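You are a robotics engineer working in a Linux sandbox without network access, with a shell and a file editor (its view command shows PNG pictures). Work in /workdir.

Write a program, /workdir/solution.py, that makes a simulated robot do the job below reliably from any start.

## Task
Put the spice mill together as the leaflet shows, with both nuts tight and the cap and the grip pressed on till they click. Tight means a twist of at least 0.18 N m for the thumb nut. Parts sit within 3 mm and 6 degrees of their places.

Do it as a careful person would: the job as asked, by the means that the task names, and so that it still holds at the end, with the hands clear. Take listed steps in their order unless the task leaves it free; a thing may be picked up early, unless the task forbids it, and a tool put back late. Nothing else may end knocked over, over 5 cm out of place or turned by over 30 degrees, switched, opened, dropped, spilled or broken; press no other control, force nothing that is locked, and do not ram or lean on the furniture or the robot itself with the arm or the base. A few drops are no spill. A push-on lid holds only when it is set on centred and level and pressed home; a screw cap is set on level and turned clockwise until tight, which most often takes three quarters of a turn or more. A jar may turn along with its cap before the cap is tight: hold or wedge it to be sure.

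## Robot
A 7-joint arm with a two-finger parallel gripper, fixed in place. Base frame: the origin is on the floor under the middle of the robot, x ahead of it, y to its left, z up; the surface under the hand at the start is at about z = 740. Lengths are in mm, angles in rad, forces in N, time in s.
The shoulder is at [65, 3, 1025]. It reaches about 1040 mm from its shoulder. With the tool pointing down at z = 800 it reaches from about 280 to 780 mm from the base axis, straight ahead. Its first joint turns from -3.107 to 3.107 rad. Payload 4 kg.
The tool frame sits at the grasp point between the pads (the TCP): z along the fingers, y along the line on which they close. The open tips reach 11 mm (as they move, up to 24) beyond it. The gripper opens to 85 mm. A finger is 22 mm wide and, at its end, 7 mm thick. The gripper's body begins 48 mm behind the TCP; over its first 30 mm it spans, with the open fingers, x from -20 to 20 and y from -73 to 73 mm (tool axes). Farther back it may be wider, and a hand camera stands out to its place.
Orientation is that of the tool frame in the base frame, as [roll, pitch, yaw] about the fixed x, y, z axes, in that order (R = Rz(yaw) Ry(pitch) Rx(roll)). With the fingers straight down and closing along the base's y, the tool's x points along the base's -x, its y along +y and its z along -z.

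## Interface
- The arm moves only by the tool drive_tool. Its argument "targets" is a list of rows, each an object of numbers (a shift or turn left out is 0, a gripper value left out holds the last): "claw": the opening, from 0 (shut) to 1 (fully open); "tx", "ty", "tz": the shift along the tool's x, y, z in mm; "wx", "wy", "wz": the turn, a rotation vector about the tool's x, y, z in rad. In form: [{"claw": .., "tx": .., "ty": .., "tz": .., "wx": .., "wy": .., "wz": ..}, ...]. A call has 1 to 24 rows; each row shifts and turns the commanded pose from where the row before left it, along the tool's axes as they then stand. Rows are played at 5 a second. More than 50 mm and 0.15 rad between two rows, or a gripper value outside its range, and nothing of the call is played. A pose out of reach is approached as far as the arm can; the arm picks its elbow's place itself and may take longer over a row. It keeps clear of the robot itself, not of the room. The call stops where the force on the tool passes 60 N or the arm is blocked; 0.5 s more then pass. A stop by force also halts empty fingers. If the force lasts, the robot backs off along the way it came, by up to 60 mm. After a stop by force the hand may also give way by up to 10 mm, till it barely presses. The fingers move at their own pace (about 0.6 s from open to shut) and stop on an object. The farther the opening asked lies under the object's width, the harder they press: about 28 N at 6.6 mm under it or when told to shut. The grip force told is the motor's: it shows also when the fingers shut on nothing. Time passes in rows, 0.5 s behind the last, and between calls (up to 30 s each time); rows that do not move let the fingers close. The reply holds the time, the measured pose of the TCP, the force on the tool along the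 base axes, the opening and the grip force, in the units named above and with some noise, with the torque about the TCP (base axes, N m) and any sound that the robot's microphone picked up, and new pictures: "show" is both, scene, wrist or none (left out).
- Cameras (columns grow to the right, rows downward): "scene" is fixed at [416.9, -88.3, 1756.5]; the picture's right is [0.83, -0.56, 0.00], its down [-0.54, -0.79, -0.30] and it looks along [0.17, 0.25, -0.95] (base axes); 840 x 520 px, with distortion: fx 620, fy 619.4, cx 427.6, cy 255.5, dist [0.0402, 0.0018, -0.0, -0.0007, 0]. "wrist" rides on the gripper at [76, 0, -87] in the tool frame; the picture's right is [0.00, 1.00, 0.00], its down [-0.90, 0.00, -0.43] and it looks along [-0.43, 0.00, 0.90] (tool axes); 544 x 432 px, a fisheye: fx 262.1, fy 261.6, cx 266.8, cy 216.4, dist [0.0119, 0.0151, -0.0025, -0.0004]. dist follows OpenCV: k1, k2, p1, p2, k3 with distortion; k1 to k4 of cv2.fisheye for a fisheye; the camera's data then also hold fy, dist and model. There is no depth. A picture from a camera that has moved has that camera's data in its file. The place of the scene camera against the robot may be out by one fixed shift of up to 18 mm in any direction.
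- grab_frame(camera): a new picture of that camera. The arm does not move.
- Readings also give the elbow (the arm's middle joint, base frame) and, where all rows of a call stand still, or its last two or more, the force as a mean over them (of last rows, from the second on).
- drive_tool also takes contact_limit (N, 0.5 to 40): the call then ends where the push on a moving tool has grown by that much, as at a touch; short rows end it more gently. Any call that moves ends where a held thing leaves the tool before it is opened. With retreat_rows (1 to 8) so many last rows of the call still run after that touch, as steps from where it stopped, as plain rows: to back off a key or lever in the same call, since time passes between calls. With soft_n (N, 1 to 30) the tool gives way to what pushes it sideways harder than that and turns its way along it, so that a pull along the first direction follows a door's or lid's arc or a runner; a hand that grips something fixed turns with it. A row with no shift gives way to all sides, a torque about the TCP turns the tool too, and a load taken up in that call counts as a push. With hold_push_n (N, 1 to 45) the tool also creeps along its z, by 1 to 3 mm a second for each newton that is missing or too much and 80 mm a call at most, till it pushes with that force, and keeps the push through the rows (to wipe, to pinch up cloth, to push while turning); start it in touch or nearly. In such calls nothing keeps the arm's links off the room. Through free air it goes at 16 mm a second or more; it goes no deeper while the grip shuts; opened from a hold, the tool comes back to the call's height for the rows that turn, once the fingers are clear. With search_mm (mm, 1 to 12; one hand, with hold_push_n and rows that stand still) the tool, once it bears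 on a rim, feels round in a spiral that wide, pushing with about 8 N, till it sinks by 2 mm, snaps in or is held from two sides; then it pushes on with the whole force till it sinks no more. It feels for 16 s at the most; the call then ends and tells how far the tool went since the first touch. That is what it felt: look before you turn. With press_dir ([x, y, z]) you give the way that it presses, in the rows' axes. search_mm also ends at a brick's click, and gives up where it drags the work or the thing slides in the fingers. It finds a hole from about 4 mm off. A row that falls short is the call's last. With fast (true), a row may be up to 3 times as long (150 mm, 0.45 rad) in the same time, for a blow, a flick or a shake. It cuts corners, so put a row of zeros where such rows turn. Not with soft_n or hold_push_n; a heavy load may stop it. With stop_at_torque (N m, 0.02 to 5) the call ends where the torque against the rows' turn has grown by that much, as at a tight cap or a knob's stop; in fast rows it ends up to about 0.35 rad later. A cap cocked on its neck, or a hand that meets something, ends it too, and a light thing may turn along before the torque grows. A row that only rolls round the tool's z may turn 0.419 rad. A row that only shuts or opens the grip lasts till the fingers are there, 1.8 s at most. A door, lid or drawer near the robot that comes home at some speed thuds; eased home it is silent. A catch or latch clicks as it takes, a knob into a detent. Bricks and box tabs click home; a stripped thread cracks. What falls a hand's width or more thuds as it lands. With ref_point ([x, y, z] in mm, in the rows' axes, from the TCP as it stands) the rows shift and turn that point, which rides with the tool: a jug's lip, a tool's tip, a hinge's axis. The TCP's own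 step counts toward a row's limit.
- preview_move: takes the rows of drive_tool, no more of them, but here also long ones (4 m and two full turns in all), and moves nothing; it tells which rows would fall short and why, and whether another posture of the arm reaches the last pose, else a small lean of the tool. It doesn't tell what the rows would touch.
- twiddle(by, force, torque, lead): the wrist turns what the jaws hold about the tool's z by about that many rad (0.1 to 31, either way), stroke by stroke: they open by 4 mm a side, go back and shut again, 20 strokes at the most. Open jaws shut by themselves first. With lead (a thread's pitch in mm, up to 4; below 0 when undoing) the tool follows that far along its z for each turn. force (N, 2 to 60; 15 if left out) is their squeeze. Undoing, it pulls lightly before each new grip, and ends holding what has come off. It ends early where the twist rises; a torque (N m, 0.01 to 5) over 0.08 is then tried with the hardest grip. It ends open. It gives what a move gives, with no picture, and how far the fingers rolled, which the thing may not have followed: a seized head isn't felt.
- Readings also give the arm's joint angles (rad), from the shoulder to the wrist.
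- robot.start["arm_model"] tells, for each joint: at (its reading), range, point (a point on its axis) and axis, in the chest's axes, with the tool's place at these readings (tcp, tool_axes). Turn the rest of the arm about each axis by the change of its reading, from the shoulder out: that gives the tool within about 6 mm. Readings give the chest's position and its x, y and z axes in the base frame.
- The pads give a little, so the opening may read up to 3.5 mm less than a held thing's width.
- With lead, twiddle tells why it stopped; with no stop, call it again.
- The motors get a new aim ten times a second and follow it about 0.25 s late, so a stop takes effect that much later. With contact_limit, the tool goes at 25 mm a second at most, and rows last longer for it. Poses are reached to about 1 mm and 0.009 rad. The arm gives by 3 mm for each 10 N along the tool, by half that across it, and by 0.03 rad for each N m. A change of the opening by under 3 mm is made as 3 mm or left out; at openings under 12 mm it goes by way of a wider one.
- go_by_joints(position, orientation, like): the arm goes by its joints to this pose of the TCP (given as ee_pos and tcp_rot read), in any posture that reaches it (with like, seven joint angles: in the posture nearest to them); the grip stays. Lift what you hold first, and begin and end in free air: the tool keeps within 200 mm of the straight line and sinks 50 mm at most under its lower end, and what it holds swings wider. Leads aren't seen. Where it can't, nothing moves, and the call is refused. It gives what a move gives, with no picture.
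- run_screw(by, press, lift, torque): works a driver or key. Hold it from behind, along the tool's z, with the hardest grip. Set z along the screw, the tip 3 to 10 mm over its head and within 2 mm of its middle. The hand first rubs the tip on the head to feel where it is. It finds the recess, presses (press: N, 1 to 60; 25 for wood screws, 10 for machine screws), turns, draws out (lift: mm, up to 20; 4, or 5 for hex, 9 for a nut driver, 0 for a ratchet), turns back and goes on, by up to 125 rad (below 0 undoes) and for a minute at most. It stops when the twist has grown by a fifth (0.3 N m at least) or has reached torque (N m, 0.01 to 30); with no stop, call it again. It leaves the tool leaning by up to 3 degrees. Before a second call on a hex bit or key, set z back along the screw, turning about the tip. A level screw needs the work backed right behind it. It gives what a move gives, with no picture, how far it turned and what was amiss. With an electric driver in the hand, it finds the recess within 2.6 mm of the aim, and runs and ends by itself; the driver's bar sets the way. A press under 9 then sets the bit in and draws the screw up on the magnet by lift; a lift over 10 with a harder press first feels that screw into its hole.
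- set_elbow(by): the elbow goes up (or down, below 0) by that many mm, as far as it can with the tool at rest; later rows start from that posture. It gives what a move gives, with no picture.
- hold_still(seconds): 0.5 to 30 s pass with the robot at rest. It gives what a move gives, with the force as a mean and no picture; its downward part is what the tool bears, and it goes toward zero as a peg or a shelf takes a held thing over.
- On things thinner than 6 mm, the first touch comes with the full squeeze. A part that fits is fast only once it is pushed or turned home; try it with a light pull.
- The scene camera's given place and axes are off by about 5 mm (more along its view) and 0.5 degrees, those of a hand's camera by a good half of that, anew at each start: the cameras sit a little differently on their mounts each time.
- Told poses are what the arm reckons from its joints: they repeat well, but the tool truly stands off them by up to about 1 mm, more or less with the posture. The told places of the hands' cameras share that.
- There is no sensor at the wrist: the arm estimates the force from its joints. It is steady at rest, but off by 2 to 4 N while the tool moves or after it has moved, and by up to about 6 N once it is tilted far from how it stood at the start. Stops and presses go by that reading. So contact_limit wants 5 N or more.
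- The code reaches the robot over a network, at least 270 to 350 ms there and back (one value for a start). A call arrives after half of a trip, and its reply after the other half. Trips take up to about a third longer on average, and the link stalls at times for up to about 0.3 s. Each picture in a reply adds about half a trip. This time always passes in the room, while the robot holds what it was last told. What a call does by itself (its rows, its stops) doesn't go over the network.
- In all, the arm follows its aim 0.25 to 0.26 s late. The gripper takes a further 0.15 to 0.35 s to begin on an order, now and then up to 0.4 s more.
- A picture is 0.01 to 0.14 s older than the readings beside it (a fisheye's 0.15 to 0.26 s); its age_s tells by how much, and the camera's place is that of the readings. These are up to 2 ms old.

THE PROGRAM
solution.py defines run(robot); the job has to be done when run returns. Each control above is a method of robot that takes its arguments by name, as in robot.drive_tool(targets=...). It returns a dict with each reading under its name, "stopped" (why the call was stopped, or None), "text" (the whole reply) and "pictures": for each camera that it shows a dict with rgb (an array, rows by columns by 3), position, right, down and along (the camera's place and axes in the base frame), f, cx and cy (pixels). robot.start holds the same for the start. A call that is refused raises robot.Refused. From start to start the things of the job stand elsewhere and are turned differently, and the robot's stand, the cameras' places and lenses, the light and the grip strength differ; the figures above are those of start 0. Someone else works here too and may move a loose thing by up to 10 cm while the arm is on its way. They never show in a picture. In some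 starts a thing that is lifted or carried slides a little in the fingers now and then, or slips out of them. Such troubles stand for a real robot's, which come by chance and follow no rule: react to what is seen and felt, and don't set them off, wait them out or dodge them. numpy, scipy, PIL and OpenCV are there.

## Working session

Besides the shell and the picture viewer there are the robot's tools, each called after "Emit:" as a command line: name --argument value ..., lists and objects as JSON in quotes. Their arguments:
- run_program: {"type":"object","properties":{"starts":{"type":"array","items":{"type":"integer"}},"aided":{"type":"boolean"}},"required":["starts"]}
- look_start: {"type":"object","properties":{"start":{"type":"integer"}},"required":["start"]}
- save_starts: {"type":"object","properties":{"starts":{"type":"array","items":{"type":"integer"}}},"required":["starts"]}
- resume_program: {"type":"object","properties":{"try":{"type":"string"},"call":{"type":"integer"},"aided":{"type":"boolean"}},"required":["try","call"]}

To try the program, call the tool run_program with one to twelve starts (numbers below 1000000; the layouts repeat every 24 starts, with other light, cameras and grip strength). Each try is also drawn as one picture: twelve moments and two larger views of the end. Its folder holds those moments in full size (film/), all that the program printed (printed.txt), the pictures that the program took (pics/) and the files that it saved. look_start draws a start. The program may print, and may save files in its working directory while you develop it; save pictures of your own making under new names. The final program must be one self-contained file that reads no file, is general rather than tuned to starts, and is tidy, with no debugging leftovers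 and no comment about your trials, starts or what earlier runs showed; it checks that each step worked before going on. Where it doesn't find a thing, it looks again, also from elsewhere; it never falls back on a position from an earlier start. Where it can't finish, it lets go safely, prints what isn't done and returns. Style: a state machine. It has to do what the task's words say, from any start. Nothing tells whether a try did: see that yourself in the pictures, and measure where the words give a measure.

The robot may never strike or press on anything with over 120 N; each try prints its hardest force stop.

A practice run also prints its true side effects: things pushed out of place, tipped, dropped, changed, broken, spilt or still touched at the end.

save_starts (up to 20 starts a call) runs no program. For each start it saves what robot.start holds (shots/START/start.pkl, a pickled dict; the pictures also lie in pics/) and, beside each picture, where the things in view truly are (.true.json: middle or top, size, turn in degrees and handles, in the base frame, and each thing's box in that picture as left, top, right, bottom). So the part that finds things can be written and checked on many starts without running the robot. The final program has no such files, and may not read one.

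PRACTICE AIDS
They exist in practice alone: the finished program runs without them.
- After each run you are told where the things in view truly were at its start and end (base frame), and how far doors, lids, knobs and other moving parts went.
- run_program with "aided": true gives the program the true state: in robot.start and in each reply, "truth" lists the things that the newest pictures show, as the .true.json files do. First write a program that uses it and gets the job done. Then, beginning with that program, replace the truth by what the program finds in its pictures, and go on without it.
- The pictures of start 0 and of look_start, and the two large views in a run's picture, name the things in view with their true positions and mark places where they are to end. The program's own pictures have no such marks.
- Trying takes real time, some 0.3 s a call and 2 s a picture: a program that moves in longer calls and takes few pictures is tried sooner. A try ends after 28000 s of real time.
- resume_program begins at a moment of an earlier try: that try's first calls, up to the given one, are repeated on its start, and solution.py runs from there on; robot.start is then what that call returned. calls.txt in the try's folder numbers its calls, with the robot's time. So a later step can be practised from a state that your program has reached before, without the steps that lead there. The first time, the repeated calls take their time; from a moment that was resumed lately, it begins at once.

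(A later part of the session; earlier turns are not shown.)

Emit:
run_program --starts '[265,266,268,269,270,271,272,273]'

```text
start 265: the program ran to its end; ended at 1023 s after 250 calls; force stops 0; side effects: none; picture: runs/033_start265/film.png
truly, at the start (base frame, mm): spice mill body middle [455.0, 483.0, 792.0], turned 177.0 degrees; spice catcher middle [256.0, 728.0, 762.0], turned -42.0 degrees; mill deck middle [350.0, 773.0, 756.0], turned -42.0 degrees; grinding ring middle [274.0, 598.0, 755.0], turned -42.0 degrees; grinding spindle middle [338.0, 654.0, 805.0], turned -42.0 degrees; brass hopper middle [740.0, 380.0, 767.0], turned -43.0 degrees; hopper cover middle [635.0, 354.0, 750.0], turned -43.0 degrees; red collar middle [694.0, 300.0, 750.0], turned -43.0 degrees; crank arm middle [583.0, 286.0, 756.0], turned 101.0 degrees; thumb nut middle [169.0, 691.0, 752.0], turned -42.0 degrees; thumb nut middle [216.0, 650.0, 752.0], turned -42.0 degrees; spindle cap middle [738.0, 259.0, 753.0], turned -43.0 degrees; crank grip middle [700.0, 222.0, 759.0], turned -8.0 degrees
truly, at the end (base frame, mm): spice mill body middle [369.0, 396.0, 792.0], turned -38.0 degrees; spice catcher middle [360.0, 385.0, 771.0], turned -38.0 degrees; mill deck middle [369.0, 396.0, 821.0], turned -38.0 degrees; grinding ring middle [370.0, 397.0, 822.0], turned -58.0 degrees; brass hopper middle [369.0, 396.0, 854.0], turned -38.0 degrees; hopper cover middle [369.0, 397.0, 881.0], turned 0.0 degrees; red collar middle [369.0, 397.0, 891.0], turned -15.0 degrees; crank arm middle [400.0, 374.0, 905.0], turned -37.0 degrees; thumb nut middle [315.0, 438.0, 843.0], turned -135.0 degrees; thumb nut middle [422.0, 354.0, 843.0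], turned -117.0 degrees; spindle cap middle [370.0, 397.0, 915.0], turned 11.0 degrees; crank grip middle [431.0, 351.0, 920.0], turned 117.0 degrees; blue mill tray middle [678.0, 312.0, 746.0], turned -43.0 degrees; teal mill tray middle [289.0, 705.0, 749.0], turned -42.0 degrees
The mill is put together.

start 266: the program ran to its end; ended at 1149 s after 281 calls; force stops 0; side effects: none; picture: runs/033_start266/film.png
truly, at the start (base frame, mm): spice mill body middle [663.0, 36.0, 792.0], turned -91.0 degrees; spice catcher middle [655.0, 319.0, 762.0], turned -93.0 degrees; mill deck middle [750.0, 275.0, 756.0], turned -93.0 degrees; grinding ring middle [565.0, 223.0, 755.0], turned -93.0 degrees; grinding spindle middle [650.0, 209.0, 805.0], turned -93.0 degrees; brass hopper middle [744.0, -220.0, 767.0], turned -90.0 degrees; hopper cover middle [654.0, -160.0, 750.0], turned -90.0 degrees; red collar middle [654.0, -240.0, 750.0], turned -90.0 degrees; crank arm middle [493.0, -295.0, 751.0], turned -96.0 degrees; thumb nut middle [571.0, 363.0, 752.0], turned -93.0 degrees; thumb nut middle [569.0, 301.0, 752.0], turned -93.0 degrees; spindle cap middle [654.0, -300.0, 753.0], turned -90.0 degrees; crank grip middle [575.0, -192.0, 759.0], turned 73.0 degrees; blue mill tray middle [652.0, -220.0, 746.0], turned -90.0 degrees; tea towel middle [442.0, -549.0, 764.0], its own corners [[556.0, -565.0, 741.0], [462.0, -520.0, 741.0], [323.0, -595.0, 741.0], [390.0, -508.0, 741.0]], 19% lying open
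truly, at the end (base frame, mm): spice mill body middle [534.0, 42.0, 792.0], turned -85.0 degrees; spice catcher middle [522.0, 42.0, 771.0], turned -85.0 degrees; mill deck middle [534.0, 43.0, 821.0], turned -85.0 degrees; grinding ring middle [535.0, 43.0, 822.0], turned -119.0 degrees; brass hopper middle [534.0, 43.0, 854.0], turned -85.0 degrees; hopper cover middle [534.0, 43.0, 881.0], turned -70.0 degrees; red collar middle [535.0, 43.0, 891.0], turned -64.0 degrees; crank arm middle [538.0, 6.0, 906.0], turned -84.0 degrees; thumb nut middle [539.0, -25.0, 843.0], turned 173.0 degrees; thumb nut middle [528.0, 110.0, 843.0], turned -169.0 degrees; spindle cap middle [534.0, 43.0, 915.0], turned -28.0 degrees; crank grip middle [542.0, -33.0, 920.0], turned 71.0 degrees; teal mill tray middle [658.0, 279.0, 749.0], turned -93.0 degrees; blue mill tray middle [652.0, -220.0, 746.0], turned -90.0 degrees
first thumb nut: it is not clearly where it was
crank arm: stopped in row 6: the held thing left the tool; the commanded pose is now the measured one
The mill is put together.

start 268: the program ran to its end; ended at 1093 s after 273 calls; force stops 0; side effects: none; picture: runs/033_start268/film.png
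truly, at the start (base frame, mm): spice mill body middle [602.0, -21.0, 792.0], turned -74.0 degrees; spice catcher middle [664.0, 297.0, 762.0], turned -96.0 degrees; mill deck middle [756.0, 248.0, 756.0], turned -96.0 degrees; grinding ring middle [569.0, 206.0, 755.0], turned -96.0 degrees; grinding spindle middle [653.0, 188.0, 805.0], turned -96.0 degrees; brass hopper middle [760.0, -278.0, 767.0], turned -86.0 degrees; hopper cover middle [666.0, -225.0, 750.0], turned -86.0 degrees; red collar middle [672.0, -305.0, 750.0], turned -86.0 degrees; crank arm middle [495.0, -368.0, 751.0], turned 91.0 degrees; thumb nut middle [583.0, 346.0, 752.0], turned -96.0 degrees; thumb nut middle [577.0, 284.0, 752.0], turned -96.0 degrees; spindle cap middle [676.0, -364.0, 753.0], turned -86.0 degrees; crank grip middle [591.0, -375.0, 758.0], turned 101.0 degrees; teal mill tray middle [665.0, 257.0, 749.0], turned -96.0 degrees
truly, at the end (base frame, mm): spice mill body middle [566.0, -16.0, 792.0], turned -92.0 degrees; spice catcher middle [553.0, -14.0, 771.0], turned -91.0 degrees; mill deck middle [567.0, -15.0, 821.0], turned -91.0 degrees; grinding ring middle [567.0, -15.0, 822.0], turned -122.0 degrees; brass hopper middle [567.0, -15.0, 854.0], turned -92.0 degrees; hopper cover middle [567.0, -16.0, 881.0], turned -57.0 degrees; red collar middle [567.0, -15.0, 891.0], turned -69.0 degrees; crank arm middle [567.0, -53.0, 906.0], turned -91.0 degrees; thumb nut middle [568.0, 52.0, 843.0], turned -173.0 degrees; thumb nut middle [565.0, -84.0, 843.0], turned -143.0 degrees; spindle cap middle [567.0, -16.0, 915.0], turned -47.0 degrees; crank grip middle [566.0, -91.0, 920.0], turned -174.0 degrees; teal mill tray middle [665.0, 257.0, 749.0], turned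 -96.0 degrees; blue mill tray middle [668.0, -285.0, 746.0], turned -86.0 degrees
first thumb nut: the fingers did not close on it
The mill is put together.

start 269: the program ran to its end; ended at 974 s after 236 calls; force stops 0; side effects: none; picture: runs/033_start269/film.png
truly, at the start (base frame, mm): spice mill body middle [612.0, -139.0, 792.0], turned -153.0 degrees; spice catcher middle [661.0, 185.0, 762.0], turned -95.0 degrees; mill deck middle [753.0, 138.0, 756.0], turned -95.0 degrees; grinding ring middle [567.0, 93.0, 755.0], turned -95.0 degrees; grinding spindle middle [651.0, 76.0, 805.0], turned -95.0 degrees; brass hopper middle [744.0, -370.0, 767.0], turned -90.0 degrees; hopper cover middle [654.0, -310.0, 750.0], turned -90.0 degrees; red collar middle [654.0, -390.0, 750.0], turned -90.0 degrees; crank arm middle [562.0, -329.0, 756.0], turned -90.0 degrees; thumb nut middle [579.0, 232.0, 752.0], turned -95.0 degrees; thumb nut middle [574.0, 170.0, 752.0], turned -95.0 degrees; spindle cap middle [654.0, -450.0, 753.0], turned -90.0 degrees; crank grip middle [623.0, -456.0, 758.0], turned 54.0 degrees; teal mill tray middle [662.0, 145.0, 749.0], turned -95.0 degrees
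truly, at the end (base frame, mm): spice mill body middle [542.0, -110.0, 792.0], turned -103.0 degrees; spice catcher middle [529.0, -107.0, 771.0], turned -103.0 degrees; mill deck middle [543.0, -110.0, 821.0], turned -103.0 degrees; grinding ring middle [543.0, -110.0, 822.0], turned -132.0 degrees; brass hopper middle [543.0, -110.0, 854.0], turned -103.0 degrees; hopper cover middle [543.0, -110.0, 881.0], turned -67.0 degrees; red collar middle [543.0, -110.0, 891.0], turned -73.0 degrees; crank arm middle [535.0, -147.0, 905.0], turned -102.0 degrees; thumb nut middle [527.0, -176.0, 843.0], turned 148.0 degrees; thumb nut middle [557.0, -44.0, 843.0], turned -140.0 degrees; spindle cap middle [543.0, -110.0, 915.0], turned -115.0 degrees; crank grip middle [527.0, -185.0, 920.0], turned 180.0 degrees; teal mill tray middle [662.0, 145.0, 749.0], turned -95.0 degrees; blue mill tray middle [652.0, -370.0, 746.0], turned -90.0 degrees
The mill is put together.

start 270: the program ran to its end; ended at 1106 s after 266 calls; force stops 0; side effects: none; picture: runs/033_start270/film.png
truly, at the start (base frame, mm): spice mill body middle [644.0, -65.0, 792.0], turned 2.0 degrees; spice catcher middle [659.0, 296.0, 762.0], turned -95.0 degrees; mill deck middle [752.0, 248.0, 756.0], turned -95.0 degrees; grinding ring middle [565.0, 204.0, 755.0], turned -95.0 degrees; grinding spindle middle [649.0, 187.0, 805.0], turned -95.0 degrees; brass hopper middle [744.0, -270.0, 767.0], turned -90.0 degrees; hopper cover middle [654.0, -210.0, 750.0], turned -90.0 degrees; red collar middle [654.0, -290.0, 750.0], turned -90.0 degrees; crank arm middle [524.0, -431.0, 751.0], turned -139.0 degrees; thumb nut middle [577.0, 343.0, 752.0], turned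 -95.0 degrees; thumb nut middle [572.0, 281.0, 752.0], turned -95.0 degrees; spindle cap middle [654.0, -350.0, 753.0], turned -90.0 degrees; crank grip middle [614.0, -419.0, 753.0], turned -65.0 degrees
truly, at the end (base frame, mm): spice mill body middle [559.0, -6.0, 792.0], turned -91.0 degrees; spice catcher middle [547.0, -5.0, 771.0], turned -91.0 degrees; mill deck middle [559.0, -5.0, 821.0], turned -91.0 degrees; grinding ring middle [559.0, -5.0, 822.0], turned -168.0 degrees; brass hopper middle [559.0, -5.0, 854.0], turned -92.0 degrees; hopper cover middle [559.0, -5.0, 881.0], turned -45.0 degrees; red collar middle [559.0, -5.0, 891.0], turned -68.0 degrees; crank arm middle [559.0, -42.0, 906.0], turned -90.0 degrees; thumb nut middle [557.0, -74.0, 843.0], turned 167.0 degrees; thumb nut middle [560.0, 62.0, 843.0], turned -178.0 degrees; spindle cap middle [559.0, -5.0, 915.0], turned -30.0 degrees; crank grip middle [559.0, -81.0, 920.0], turned -114.0 degrees; blue mill tray middle [652.0, -270.0, 746.0], turned -90.0 degrees; teal mill tray middle [660.0, 256.0, 749.0], turned -95.0 degrees
grinding ring: the fingers did not close on it
hopper: it is not clearly where it was
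The mill is put together.

start 271: the program ran to its end; ended at 1109 s after 262 calls; force stops 0; side effects: none; picture: runs/033_start271/film.png
truly, at the start (base frame, mm): spice mill body middle [684.0, -18.0, 792.0], turned 164.0 degrees; spice catcher middle [668.0, 259.0, 762.0], turned -92.0 degrees; mill deck middle [762.0, 215.0, 756.0], turned -92.0 degrees; grinding ring middle [578.0, 162.0, 755.0], turned -92.0 degrees; grinding spindle middle [662.0, 149.0, 805.0], turned -92.0 degrees; brass hopper middle [744.0, -270.0, 767.0], turned -90.0 degrees; hopper cover middle [654.0, -210.0, 750.0], turned -90.0 degrees; red collar middle [654.0, -290.0, 750.0], turned -90.0 degrees; crank arm middle [572.0, -277.0, 756.0], turned -73.0 degrees; thumb nut middle [584.0, 302.0, 752.0], turned -92.0 degrees; thumb nut middle [581.0, 240.0, 752.0], turned -92.0 degrees; spindle cap middle [654.0, -350.0, 753.0], turned -90.0 degrees; crank grip middle [483.0, -322.0, 753.0], turned 141.0 degrees; teal mill tray middle [670.0, 218.0, 749.0], turned -92.0 degrees
truly, at the end (base frame, mm): spice mill body middle [562.0, -22.0, 792.0], turned -92.0 degrees; spice catcher middle [550.0, -21.0, 771.0], turned -92.0 degrees; mill deck middle [562.0, -22.0, 821.0], turned -92.0 degrees; grinding ring middle [562.0, -22.0, 822.0], turned -114.0 degrees; brass hopper middle [562.0, -22.0, 854.0], turned -92.0 degrees; hopper cover middle [562.0, -22.0, 881.0], turned -48.0 degrees; red collar middle [562.0, -22.0, 891.0], turned -68.0 degrees; crank arm middle [561.0, -60.0, 905.0], turned -90.0 degrees; thumb nut middle [560.0, -90.0, 843.0], turned 173.0 degrees; thumb nut middle [565.0, 46.0, 843.0], turned -151.0 degrees; spindle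 cap middle [562.0, -23.0, 915.0], turned -30.0 degrees; crank grip middle [561.0, -99.0, 919.0], turned -59.0 degrees; teal mill tray middle [670.0, 219.0, 749.0], turned -92.0 degrees; blue mill tray middle [652.0, -270.0, 746.0], turned -90.0 degrees
spindle: it does not go in
The mill is put together.

start 272: the program ran to its end; ended at 1093 s after 254 calls; force stops 0; side effects: none; picture: runs/033_start272/film.png
truly, at the start (base frame, mm): spice mill body middle [607.0, 89.0, 792.0], turned 9.0 degrees; spice catcher middle [669.0, 387.0, 762.0], turned -94.0 degrees; mill deck middle [763.0, 341.0, 756.0], turned -94.0 degrees; grinding ring middle [577.0, 293.0, 755.0], turned -94.0 degrees; grinding spindle middle [661.0, 278.0, 805.0], turned -94.0 degrees; brass hopper middle [762.0, -166.0, 767.0], turned -86.0 degrees; hopper cover middle [668.0, -112.0, 750.0], turned -86.0 degrees; red collar middle [673.0, -192.0, 750.0], turned -86.0 degrees; crank arm middle [591.0, -157.0, 756.0], turned -56.0 degrees; thumb nut middle [587.0, 433.0, 752.0], turned -94.0 degrees; thumb nut middle [582.0, 371.0, 752.0], turned -94.0 degrees; spindle cap middle [677.0, -252.0, 753.0], turned -86.0 degrees; crank grip middle [485.0, -98.0, 753.0], turned 114.0 degrees; teal mill tray middle [671.0, 347.0, 749.0], turned -94.0 degrees
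truly, at the end (base frame, mm): spice mill body middle [555.0, 92.0, 792.0], turned -80.0 degrees; spice catcher middle [543.0, 90.0, 771.0], turned -80.0 degrees; mill deck middle [555.0, 91.0, 821.0], turned -80.0 degrees; grinding ring middle [556.0, 92.0, 822.0], turned -120.0 degrees; brass hopper middle [556.0, 92.0, 854.0], turned -80.0 degrees; hopper cover middle [556.0, 92.0, 881.0], turned -48.0 degrees; red collar middle [556.0, 92.0, 891.0], turned -55.0 degrees; crank arm middle [563.0, 55.0, 905.0], turned -79.0 degrees; thumb nut middle [567.0, 25.0, 843.0], turned 176.0 degrees; thumb nut middle [543.0, 159.0, 843.0], turned -148.0 degrees; spindle cap middle [556.0, 92.0, 915.0], turned -26.0 degrees; crank grip middle [570.0, 17.0, 920.0], turned 6.0 degrees; blue mill tray middle [670.0, -172.0, 746.0], turned -86.0 degrees; teal mill tray middle [671.0, 347.0, 749.0], turned -94.0 degrees
spice catcher: it is not clearly where it was
The mill is put together.

start 273: the program ran to its end; ended at 1011 s after 245 calls; force stops 0; side effects: none; picture: runs/033_start273/film.png
truly, at the start (base frame, mm): spice mill body middle [574.0, -469.0, 792.0], turned -150.0 degrees; spice catcher middle [770.0, -245.0, 762.0], turned -135.0 degrees; mill deck middle [810.0, -341.0, 756.0], turned -135.0 degrees; grinding ring middle [639.0, -255.0, 755.0], turned -135.0 degrees; grinding spindle middle [692.0, -322.0, 805.0], turned -135.0 degrees; brass hopper middle [441.0, -682.0, 767.0], turned -135.0 degrees; hopper cover middle [420.0, -576.0, 750.0], turned -135.0 degrees; red collar middle [363.0, -632.0, 750.0], turned -135.0 degrees; crank arm middle [322.0, -560.0, 756.0], turned -146.0 degrees; thumb nut middle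 [737.0, -156.0, 752.0], turned -135.0 degrees; thumb nut middle [694.0, -200.0, 752.0], turned -135.0 degrees; spindle cap middle [321.0, -675.0, 753.0], turned -135.0 degrees; crank grip middle [255.0, -516.0, 753.0], turned -10.0 degrees
truly, at the end (base frame, mm): spice mill body middle [442.0, -319.0, 792.0], turned -130.0 degrees; spice catcher middle [433.0, -312.0, 771.0], turned -130.0 degrees; mill deck middle [442.0, -319.0, 821.0], turned -130.0 degrees; grinding ring middle [442.0, -319.0, 822.0], turned -164.0 degrees; brass hopper middle [442.0, -319.0, 854.0], turned -130.0 degrees; hopper cover middle [442.0, -320.0, 881.0], turned -99.0 degrees; red collar middle [441.0, -319.0, 891.0], turned -109.0 degrees; crank arm middle [418.0, -349.0, 905.0], turned -129.0 degrees; thumb nut middle [485.0, -267.0, 843.0], turned 130.0 degrees; thumb nut middle [398.0, -372.0, 843.0], turned 179.0 degrees; spindle cap middle [441.0, -320.0, 915.0], turned -74.0 degrees; crank grip middle [394.0, -380.0, 920.0], turned 8.0 degrees; blue mill tray middle [376.0, -617.0, 746.0], turned -135.0 degrees; teal mill tray middle [745.0, -276.0, 749.0], turned -135.0 degrees
body: stopped in row 3: the arm was blocked; the commanded pose is now the measured one
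The mill is put together.
```

```bash
cd /workdir/dev; ls ../runs | tail -12; grep -h unplug ../runs/033*/trace.txt | cut -c1-140 | head -60; wc -l *.py | tail -40
```

```text
032_start264
032_start265
032_start266
032_start267
033_start265
033_start266
033_start268
033_start269
033_start270
033_start271
033_start272
033_start273
[74] unplug 0.59 0.58 [ 2.93 -0.48  0.  ]
[73] unplug 0.87 0.91 [ 1.02 -1.68  0.  ]
[74] unplug 0.65 0.63 [ 5.09 -1.72  0.  ]
[72] unplug 0.82 0.78 [ 4.01 -1.67  0.  ]
[82] unplug 0.69 0.71 [ 3.07 -1.68  0.  ]
[72] unplug 0.69 0.66 [ 3.78 -1.01  0.  ]
[79] unplug 0.68 0.70 [ 2.58 -0.97  0.  ]
[73] unplug 0.91 0.94 [ 0.63 -1.86  0.  ]
    12 t3.py
    15 t30.py
    20 t31.py
    12 t32.py
    13 t33.py
    10 t34.py
    18 t35.py
    15 t36.py
    12 t37.py
    36 t38.py
    22 t39.py
     6 t4.py
     7 t40.py
    18 t41.py
     7 t42.py
    27 t43.py
    12 t44.py
    21 t45.py
    21 t46.py
    20 t47.py
    10 t48.py
    20 t49.py
     6 t5.py
    10 t50.py
    30 t51.py
    35 t52.py
    17 t53.py
    12 t54.py
    18 t55.py
    17 t56.py
     6 t57.py
     7 t58.py
    23 t59.py
     5 t6.py
    13 t7.py
    22 t8.py
    17 t9.py
    10 why.py
    11 zoom.py
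  5671 total
```

```bash
cd /workdir/dev; wc -l geo0.py parts.py sight.py arm.py bench.py job.py; cat job.py | sed -n 1,420p
```

```text
   300 geo0.py
   142 parts.py
   398 sight.py
   196 arm.py
   307 bench.py
   926 job.py
  2269 total


# ---------------------------------------------------------------- the job

# A step of the leaflet: the part, its seat on the body, the length of its straight way in, how far above the seat
# it stops until it is screwed or pressed home, the part that guides it, and the point of that part which it meets.
Step = collections.namedtuple('Step', 'name kind seat way_in proud guide mouth', defaults=(0, 'body', None))
SPINDLE_TIP = (0, 0, 112)
CAP_TOP = 182.7
STEPS = [
    Step('body', 'body', None, 0),
    Step('spice catcher', 'drawer', (0, -3, 13.8), 52),
    Step('deck', 'deck', (0, 0, 69.8), 34),
    Step('grinding ring', 'ring', (0, 0, 71.8), 10, 0, 'deck', (0, 0, 12)),
    Step('spindle', 'spindle', (0, 0, 56), 36),
    Step('hopper', 'hopper', (0, 0, 91.8), 85, 0, 'spindle', SPINDLE_TIP),
    Step('first thumb nut', 'nut', (-STUD, 0, 95.7), 8, 6),
    Step('second thumb nut', 'nut', (STUD, 0, 95.7), 8, 6),
    Step('hopper cover', 'cover', (0, 0, 135.8), 41, 0, 'spindle', SPINDLE_TIP),
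    Step('red collar', 'collar', (0, 0, 145.8), 31, 0, 'spindle', SPINDLE_TIP),
    Step('crank arm', 'arm', (0, 0, 155.8), 21, 0, 'spindle', SPINDLE_TIP),
    Step('spindle cap', 'cap', (0, 0, 165.7), 11, 3, 'spindle', SPINDLE_TIP),
    Step('crank grip', 'grip', (CRANK, 0, 165.7), 13, 6, 'arm', (CRANK + 0.4, 0, 22)),
]
SEARCH_ORDER = ['body', 'deck', 'hopper', 'drawer', 'ring', 'cover', 'arm', 'spindle', 'grip', 'nut', 'collar', 'cap']
STEEPEST = {'body': 0.0, 'nut': 0.0, 'cap': 0.31, 'grip': 0.31, 'spindle': 0.9}
# How a part is pushed in: the force, how far past its seat the tool aims, and how short of the seat is near enough.
PUSHES = {'drawer': (7, 0, 2), 'spindle': (9, 3.5, 6.5), 'nut': (7, 3, 6), 'cap': (9, 3.5, 2), 'grip': (7, 0, 4)}
# The crank hangs down by its play on the square, and gives way so easily that a grip which misses the pin
# holds the tool back by little more than this.
CRANK_DROOP, PIN_MISSED = 0.044, 0.85
# A nut that is held wider than this is held on the crests of its knurl, and would roll off them.
KNURL_CRESTS, KNURL_PITCH = 24.8, math.pi / 6
# How far beside its stud or pin a part is set, try by try, until it goes on.
NUDGES = [(0, 0, 0), (0, -0.8, 0), (0, 0.8, 0), (-0.8, 0, 0), (0.8, 0, 0)]
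# How a fallen part is let go to right it: its tilt, and its height above the table.
RIGHTINGS = [(0, 0), (0, 6), (0.3, 6), (1.42, 10), (math.pi / 2, 6), (math.pi / 2, 14)]
TIGHT, TIGHTEN_TO = 0.18, 0.3
SURE = 0.38
MOST_SETBACKS, MOST_PICKS = 12, 16


def drooped(pose, angle):
    """The crank's pose when its far end hangs down by an angle and lifts its hub a little."""
    return pose @ Pose(UP * 9 * angle, turn(Y * angle))


class State(enum.Enum):
    ORIENT = enum.auto()
    SURVEY = enum.auto()
    CALIBRATE = enum.auto()
    LOCATE = enum.auto()
    EXAMINE = enum.auto()
    PICK = enum.auto()
    LIFT = enum.auto()
    SET_DOWN = enum.auto()
    AIM = enum.auto()
    INSERT = enum.auto()
    THREAD = enum.auto()
    SCREW = enum.auto()
    PRESS = enum.auto()
    PINCH = enum.auto()
    CHECK = enum.auto()
    FIND_MILL = enum.auto()
    RECOVER = enum.auto()
    GIVE_UP = enum.auto()
    FINISH = enum.auto()
    DONE = enum.auto()


FASTENING = {'cap': State.PRESS, 'grip': State.PINCH}


class Job:
    """The state machine. Each state is the method of the same name, which returns the next state."""

    def __init__(self, robot):
        self.robot, self.arm, self.bench = robot, Arm(robot), Bench()
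        self.state, self.failed, self.calibrated = State.ORIENT, None, False
        self.setbacks, self.picks, self.misses = (collections.Counter() for _ in range(3))
        self.last_seen, self.origin = None, None
        self.part, self.plan, self.held, self.staging = None, None, None, False
        self.place, self.seat, self.views, self.square = None, None, [], 0.0
        self.tight, self.mill_lost = False, False

    def run(self):
        while self.state is not State.DONE:
            trace(self)
            try:
                self.state = getattr(self, self.state.name.lower())()
            except (Setback, self.robot.Refused, ValueError) as setback:
                print(f'{self.step.name}: {setback}')
                trace('SETBACK', setback, __import__('traceback').format_exc() if isinstance(setback, ValueError) else '')
                self.setbacks[self.step] += 1
                self.failed = self.state
                self.state = State.RECOVER if self.setbacks[self.step] <= MOST_SETBACKS else State.GIVE_UP

    # ------------------------------------------------------------ what is known

    @property
    def step(self):
        return STEPS[min(len(self.bench.mill), len(STEPS) - 1)]

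    @property
    def body(self):
        return self.bench.mill[0].pose

    @property
    def way(self):
        """The direction in which the step's part goes in."""
        return self.body.R[:, 1] if self.step.kind == 'drawer' else -UP

    @property
    def headroom(self):
        """How high the step's part is raised off the table; the spindle stands in a socket."""
        return 38 if self.step.kind == 'spindle' else 28

    @property
    def clicked(self):
        """Whether the step's part has snapped on; the cap pops when it comes off again."""
        heard = self.arm.heard
        return heard['snap'] > (0 if self.step.kind == 'grip' else heard['pop'])

    @property
    def fast(self):
        """Whether the step's part has been fastened, if it needs to be."""
        return {'nut': self.tight, 'cap': self.clicked, 'grip': self.clicked}.get(self.step.kind, True)

    def missing(self):
        wanted = collections.Counter(step.kind for step in STEPS)
        wanted.subtract(t.kind for t in self.bench.things())
        return [kind for kind in SEARCH_ORDER for _ in range(wanted[kind])]

    def load(self, tool=None):
        return Thing(self.step.kind, (tool or self.arm.pose) @ self.held)

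    def holding(self):
        return self.held is not None and self.arm.reading['opening'] > self.plan.grasp.hold.width - 5

    def insist_on_load(self):
        if not self.holding():
            raise Setback('it has slipped out of the fingers')

    # ------------------------------------------------------------ moving about

    def travel(self, goal, **options):
        """Go to a pose over whatever stands in between; a load is kept as low as it can be."""
        arm, bench = self.arm, self.bench
        points = bench.points()
        bulks = [(hand_shape(85 if self.held is None else arm.opening), Pose())]
        if self.held is not None:
            shape = SHAPES[self.step.kind]
            bulks.append((Boxes(shape.lo, shape.hi), self.held))

        def raised(pose, z):
            return arm.drawn_in(pose.shifted(UP * (z - pose.p[2])))

        def clear_height(pose, lowest):
            return next((z for z in lowest + np.arange(0, 300, 12)
                         if all(bench.room(bulk, raised(pose, z) @ place, points) > 11 for bulk, place in bulks)),
                        lowest + 300)

        line = [arm.aim] + arm.path([arm.aim, raised(goal, arm.aim.p[2])], 22)
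        ends = arm.aim.p[2], goal.p[2]
        z = np.array([clear_height(pose, max(ends) if self.held is None else min(ends)) for pose in line])
        z[0], z[-1] = max(z[0], ends[0]), max(z[-1], ends[1])
        z = np.max([z, np.r_[z[1:], z[-1]], np.r_[z[0], z[:-1]]], axis=0)
        z = np.minimum(np.maximum.accumulate(z), np.maximum.accumulate(z[::-1])[::-1])
        if self.held is None:
            line, z = [line[0], line[-1]], [z.max()] * 2
        corners = [arm.aim] + [raised(pose, height) for pose, height in zip(line, z)] + [goal]
        arm.run([arm.drawn_in(pose) for pose in arm.path(corners, 45 if self.held is None else 25)], **options)

    def look_from(self, pose):
        self.travel(pose, opening=85 if self.held is None else None, still=2, show='wrist')
        return self.arm.view()

    def vantage(self, target, distances, towards, roll=0.0):
        """A picture of a target from the first of the given distances and leans that is in reach and has room."""
        arm, points = self.arm, self.bench.points()
        poses = [arm.viewpoint(target, distance, np.cross(toward, UP), roll)
                 for distance in distances for toward in towards]
        clear = (p for p in poses if arm.reaches(p) and self.bench.room(hand_shape(85), p, points) > 19)
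        pose = next(clear, None)
        return pose and self.look_from(pose)

    def overview(self, place):
        """A picture from well above a place on the table."""
        arm = self.arm
        out = level(arm.azimuth(place))
        target = np.array([*place[:2], TABLE]) - 70 * out
        return (self.vantage(target, (285, 320, 360), [lean * out for lean in (0.44, 0.2, 0.0, 0.6)])
                or self.look_from(arm.drawn_in(arm.viewpoint(target, 380, np.zeros(3), 0.0))))

    def release(self):
        """Let go of the part and draw the hand back for a picture."""
        arm = self.arm
        self.part, self.held = self.load(), None
        self.bench.loose.insert(0, self.part)
        self.last_seen = self.part.middle
        arm.grip(self.plan.opening)
        arm.go(backed_off(arm.aim, 45), step=15, still=2, show='wrist')

    def depth_in_mill(self, part):
        """How far a part has to be drawn back along its way in to be clear of the mill."""
        if self.place is None:
            return 0.0
        off = part.pose.p - (self.body @ self.place).p
        return max(off @ self.way + self.step.way_in + 13, 0.0) * (np.linalg.norm(np.cross(off, self.way)) < 15)

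    def withdraw(self):
        arm, depth = self.arm, self.depth_in_mill(self.load())
        if depth:
            arm.follow(arm.path([arm.aim, arm.aim.shifted(-self.way * depth)], 5))

    def draw_back(self):
        """Take the hand, and the part if it still holds it, out of where it has stopped."""
        arm = self.arm
        slipped = 'left the tool' in (arm.reading.get('stopped') or '')
        arm.follow([], still=2)
        if self.holding() and not slipped:
            self.withdraw()
        else:
            if self.held is not None:
                self.last_seen, self.held = arm.pose.p, None
            if self.plan and arm.opening < self.plan.opening:
                arm.grip(self.plan.opening)
            arm.follow(arm.path([arm.aim, arm.drawn_in(backed_off(arm.aim, 40))], 10), still=1)
        self.untwist()

    def untwist(self):
        arm = self.arm
        if arm.twisted:
            arm.rise(TABLE + 290)
            arm.straighten(arm.azimuth(arm.aim.p))

    def put_back(self):
        """Change the plan to laying the part down as it is held, on a free spot or else where it came from."""
        arm, bench, load = self.arm, self.bench, self.load()
        goals = [resting(load.kind, turn(UP * (arm.azimuth(p) - arm.azimuth(load.middle))) @ load.pose.R, p, p[2]).pose
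                 for p in self.staging_spots(load) if load.kind != 'spindle']
        free = (goal for goal in goals if arm.reaches(goal @ self.held.inv())
                and hand_shape(round(self.plan.opening)).gap((self.held @ goal.inv())(bench.points())) > 10)
        self.plan, self.staging = self.plan._replace(goal=next(free, self.origin)), True
        return State.SET_DOWN

    # ------------------------------------------------------------ states

    def orient(self):
        """Find the trays with either camera and take an elbow-up posture between them."""
        arm, bench = self.arm, self.bench
        views = [View(self.robot.start['pictures']['scene']), arm.view()]
        for aside in (0.0, -0.9, 0.9, 0.0):
            for kind, view in itertools.product(('teal tray', 'blue tray'), views):
                found = Bench().search(view, kind, rests(kind), arm.shoulder, 880)
                if found and found.match > (bench.trays[kind].match if kind in bench.trays else 0.2):
                    bench.trays[kind] = found
            trace('trays', [(t.pose.p, t.match) for t in bench.trays.values()])
            if len(bench.trays) == 2:
                bench.set_frame()
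                arm.straighten(arm.azimuth(bench.frame.p))
                return State.SURVEY
            arm.straighten(aside)
            views = [View(self.robot.grab_frame(camera='scene')['pictures']['scene']),
                     self.look_from(arm.posed(arm.aim.p + 150 * level(aside), np.cross(0.4 * level(aside), UP), 0.0))]
        raise Setback('the trays are not in sight')

    def survey(self):
        """Look over the table until every part that is still loose has been seen."""
        bench = self.bench
        teal, blue = bench.trays['teal tray'], bench.trays['blue tray']
        further = list(bench.frame([[x, y, 0] for x in (-250, -20) for y in (-480, -240, 0, 240, 480)]))
        if self.calibrated:
            further.sort(key=lambda p: np.linalg.norm(p - self.last_seen))
            rounds = [[p] for p in [self.last_seen] + further]
        else:
            further.sort(key=lambda p: np.linalg.norm(p - blue.pose.p))
            rounds = [[teal.pose.p, bench.frame.p, blue.pose.p]] + [[p] for p in further[1:]]
        leads = []
        for number, spots in enumerate(rounds):
            views = [self.overview(p) for p in spots]
            self.views += views * (not self.calibrated)
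            if self.calibrated:
                bench.follow_trays(views[0])
            elif len(views) > 1:
                for old, view in ((teal, views[0]), (blue, views[2])):
                    bench.trays[old.kind] = bench.search(view, old.kind, rests(old.kind), old.middle, 80) or old
                bench.set_frame()
            leads += self.take_stock(views)
            wanted = [kind for kind in self.missing() if kind == self.step.kind or number < 3]
            if not wanted:
                return State.LOCATE if self.calibrated else State.CALIBRATE
        if not leads:
            raise Setback('it is nowhere in sight')
        bench.loose.insert(0, max(leads, key=lambda t: t.match))
        return State.LOCATE

    def take_stock(self, views):
        """Add the missing parts that the pictures show to the loose ones; tells of unsure sightings of the step's."""
        bench, leads = self.bench, []
        for kind in self.missing():
            ways = rests(kind) if self.calibrated else rests(kind)[:2 if kind == 'grip' else 1]
            fits = [bench.search(view, kind, ways, view.place.p, 280) for view in views]
            best = max(filter(None, fits), key=lambda t: t.match, default=None)
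            trace('search', kind, best and (best.middle, best.match, best.pose.tilt))
            if best and best.match > SURE + 0.12 * len(bench.false_leads):
                bench.loose.insert(0 if self.calibrated else len(bench.loose), best)
            elif best and best.match > 0.2 and kind == self.step.kind and self.calibrated:
                leads.append(best)
        return leads

    def calibrate(self):
        """Look at the body from all sides, to tell its front from its back and to place the camera on its mount."""
        arm, bench = self.arm, self.bench
        body = next(t for t in bench.loose if t.kind == 'body')
        others, target = bench.things(but=body), body.pose((0, 0, 55))
        out = level(arm.azimuth(target))
        side = np.cross(UP, out)
        inward = body.pose.R[:, 1] * math.copysign(1, body.pose.R[:, 1] @ out)
        round_trip = [(-2.2, -0.3 * out), (-1.2, 0.3 * side), (0.0, 0.45 * out), (1.2, -0.3 * side), (2.2, 0.15 * out),
                      (np.clip(wrap(heading(-inward) - heading(out)), -2.1, 2.1), 0.25 * inward)]
        views = [self.vantage(target, (195, 220, 250), [toward + extra * out for extra in (0, 0.15, 0.3, 0.5)], roll)
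                 for roll, toward in sorted(round_trip, key=lambda stop: stop[0])]
        views = [view for view in views if view]
        arm.mount, found = fit_mount(views, body.at(upright([*body.pose.p[:2], TABLE], body.pose.yaw)), others)
        if not faces_right_way(views, found):
            arm.mount, found = fit_mount(views, found.at(found.pose.turned(UP * math.pi)), others)
        trace('mount', len(views), arm.mount.p, turn_of(arm.mount.R) * 1000, found.pose.p, math.degrees(found.pose.yaw), found.match)
        if found.match < SURE:
            bench.loose = others
            raise Setback('it is not where it was seen')
        for view in self.views:
            view.place = view.told @ arm.mount

        def view_of(thing):
            return min(self.views, key=lambda view: np.linalg.norm(view.place.p - thing.middle))

        def refit(thing):
            thing = resting(thing.kind, thing.pose.R, thing.middle, bench.floor_at(thing.middle))
            better = spot(view_of(thing), [thing], 8, keep=1)[0]
            return better if better.match > 0.25 else thing

        bench.trays = {kind: fit_outline(view_of(tray), tray) for kind, tray in bench.trays.items()}
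        bench.set_frame()
        bench.loose = [found] + [refit(t) for t in others]
        if self.missing() or min(t.match for t in bench.loose) < 0.5:
            bench.loose = [found]
            self.take_stock(self.views)
        bench.sockets = [Thing('socket', Pose(t.pose.p)) for t in bench.loose if t.kind == 'spindle']
        trace('bench', [(t.kind, t.middle, round(t.match, 2)) for t in [*bench.trays.values(), *bench.loose]])
        self.calibrated, self.views = True, []
        return State.LOCATE

    def workplaces(self, body):
        """Free places for the body within easy reach, its front towards the robot; the best first."""
        arm, bench = self.arm, self.bench
        footprint = Boxes([(-95, -55, 0), (-60, -135, 0)], [(95, 55, 200), (60, -55, 200)])
        rims = np.vstack([t.pose(t.shape.edge_points) for t in bench.trays.values()])
        parts = np.vstack([t.points for t in bench.things(but=body)])
        places = []
        for x, y, askew in itertools.product(range(-280, -60, 15), range(-120, 121, 15), (0, -0.3, 0.3)):
            p = bench.frame((x, y, 0))
            radius = np.linalg.norm((p - arm.shoulder)[:2])
            places.append((abs(radius - 500) + 0.3 * abs(y) + 150 * abs(askew),
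                           upright(p, arm.azimuth(p) - math.pi / 2 + askew)))
        free = ([pose] for _, pose in sorted(places, key=lambda place: place[0])
                if footprint.gap(pose.inv()(rims)) > 15 and footprint.gap(pose.inv()(parts), 40) > 35)
        return itertools.islice(free, 40)

    def staging_spots(self, part):
        """A few free spots near a part where it can be put down and taken up again."""
        bench = self.bench
        points = bench.points(but=part)[:, :2]
        spots = []
        for p in sorted(bench.grid(part.middle, 450, 25), key=lambda p: np.linalg.norm(p - part.middle)):
            x, y, _ = bench.frame.inv()(p)
            if (420 < np.linalg.norm((p - self.arm.shoulder)[:2]) < 620 and x > -310 and abs(y) < 400
                    and all(np.linalg.norm(p - q) > 90 for q in spots)
                    and np.linalg.norm(points - p[:2], axis=1).min() > part.shape.radius + 35):
                spots.append(p)
        return spots[:4]

    def staging_poses(self, part):
        """Sets of poses in which a part can be let go on a free spot, those that leave it nearest to upright first;
        the last ones leave it as it lies, but turned more handily."""
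        kind, spots = part.kind, self.staging_spots(part)
        spins = [turn(UP * k * math.pi / 12) for k in range(24)]
        stages = [([turn(Y * tilt) @ spin for spin in spins], drop) for tilt, drop in RIGHTINGS
                  if kind != 'spindle' and (tilt + 0.5 < part.pose.tilt or tilt == drop == 0)]
        if part.pose.tilt > 0.6:
            stages.append(([turn(-UP * heading(part.pose.R[:, 2])) @ part.pose.R], 0))
        for (turns, drop), p in itertools.product(stages, spots):
            out = self.arm.azimuth(p)
            if turns[0][2, 2] < 0.99:
                turns = [turn(UP * (out + aside)) @ R for aside in (-2.0, 2.0) for R in turns]
            elif REPEATS.get(kind) == 1:
                turns = [turn(UP * (out - math.pi / 2 + aside)) for aside in spread(-1.2, 1.2, 0.25)]
            yield [resting(kind, R, p, p[2] + drop).pose for R in turns]

    def choose_plan(self, part):
        """Plan to take a part straight to its seat, else to stand it up nearer, else to lay it down more handily."""
        kind = part.kind
        yaws = (self.square, self.square - math.copysign(math.pi / 2, self.square)) if kind == 'arm' else (0,)
        for yaw in yaws * (kind != 'body'):
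            seats = alike(kind, self.body @ upright(self.step.seat, yaw))
            plan = plan_move(self.arm, self.bench, part, seats, STEEPEST.get(kind, 0.6) + 0.02, HOLDS[kind])
            if plan:
                return plan, False
        for goals in self.workplaces(part) if kind == 'body' else self.staging_poses(part):
            holds = HOLDS[kind] + SPARE_HOLDS.get(kind, [])
            plan = plan_move(self.arm, self.bench, part, goals, 0.6 if kind == 'body' else 0.75, holds)
            if plan:
                return plan, True
        raise Setback('there is no way to take it')

    def locate(self):
        """Find the step's part exactly, from just above where the fingers will take it."""
        bench = self.bench
        if self.step.kind in self.missing():
            return State.SURVEY
```

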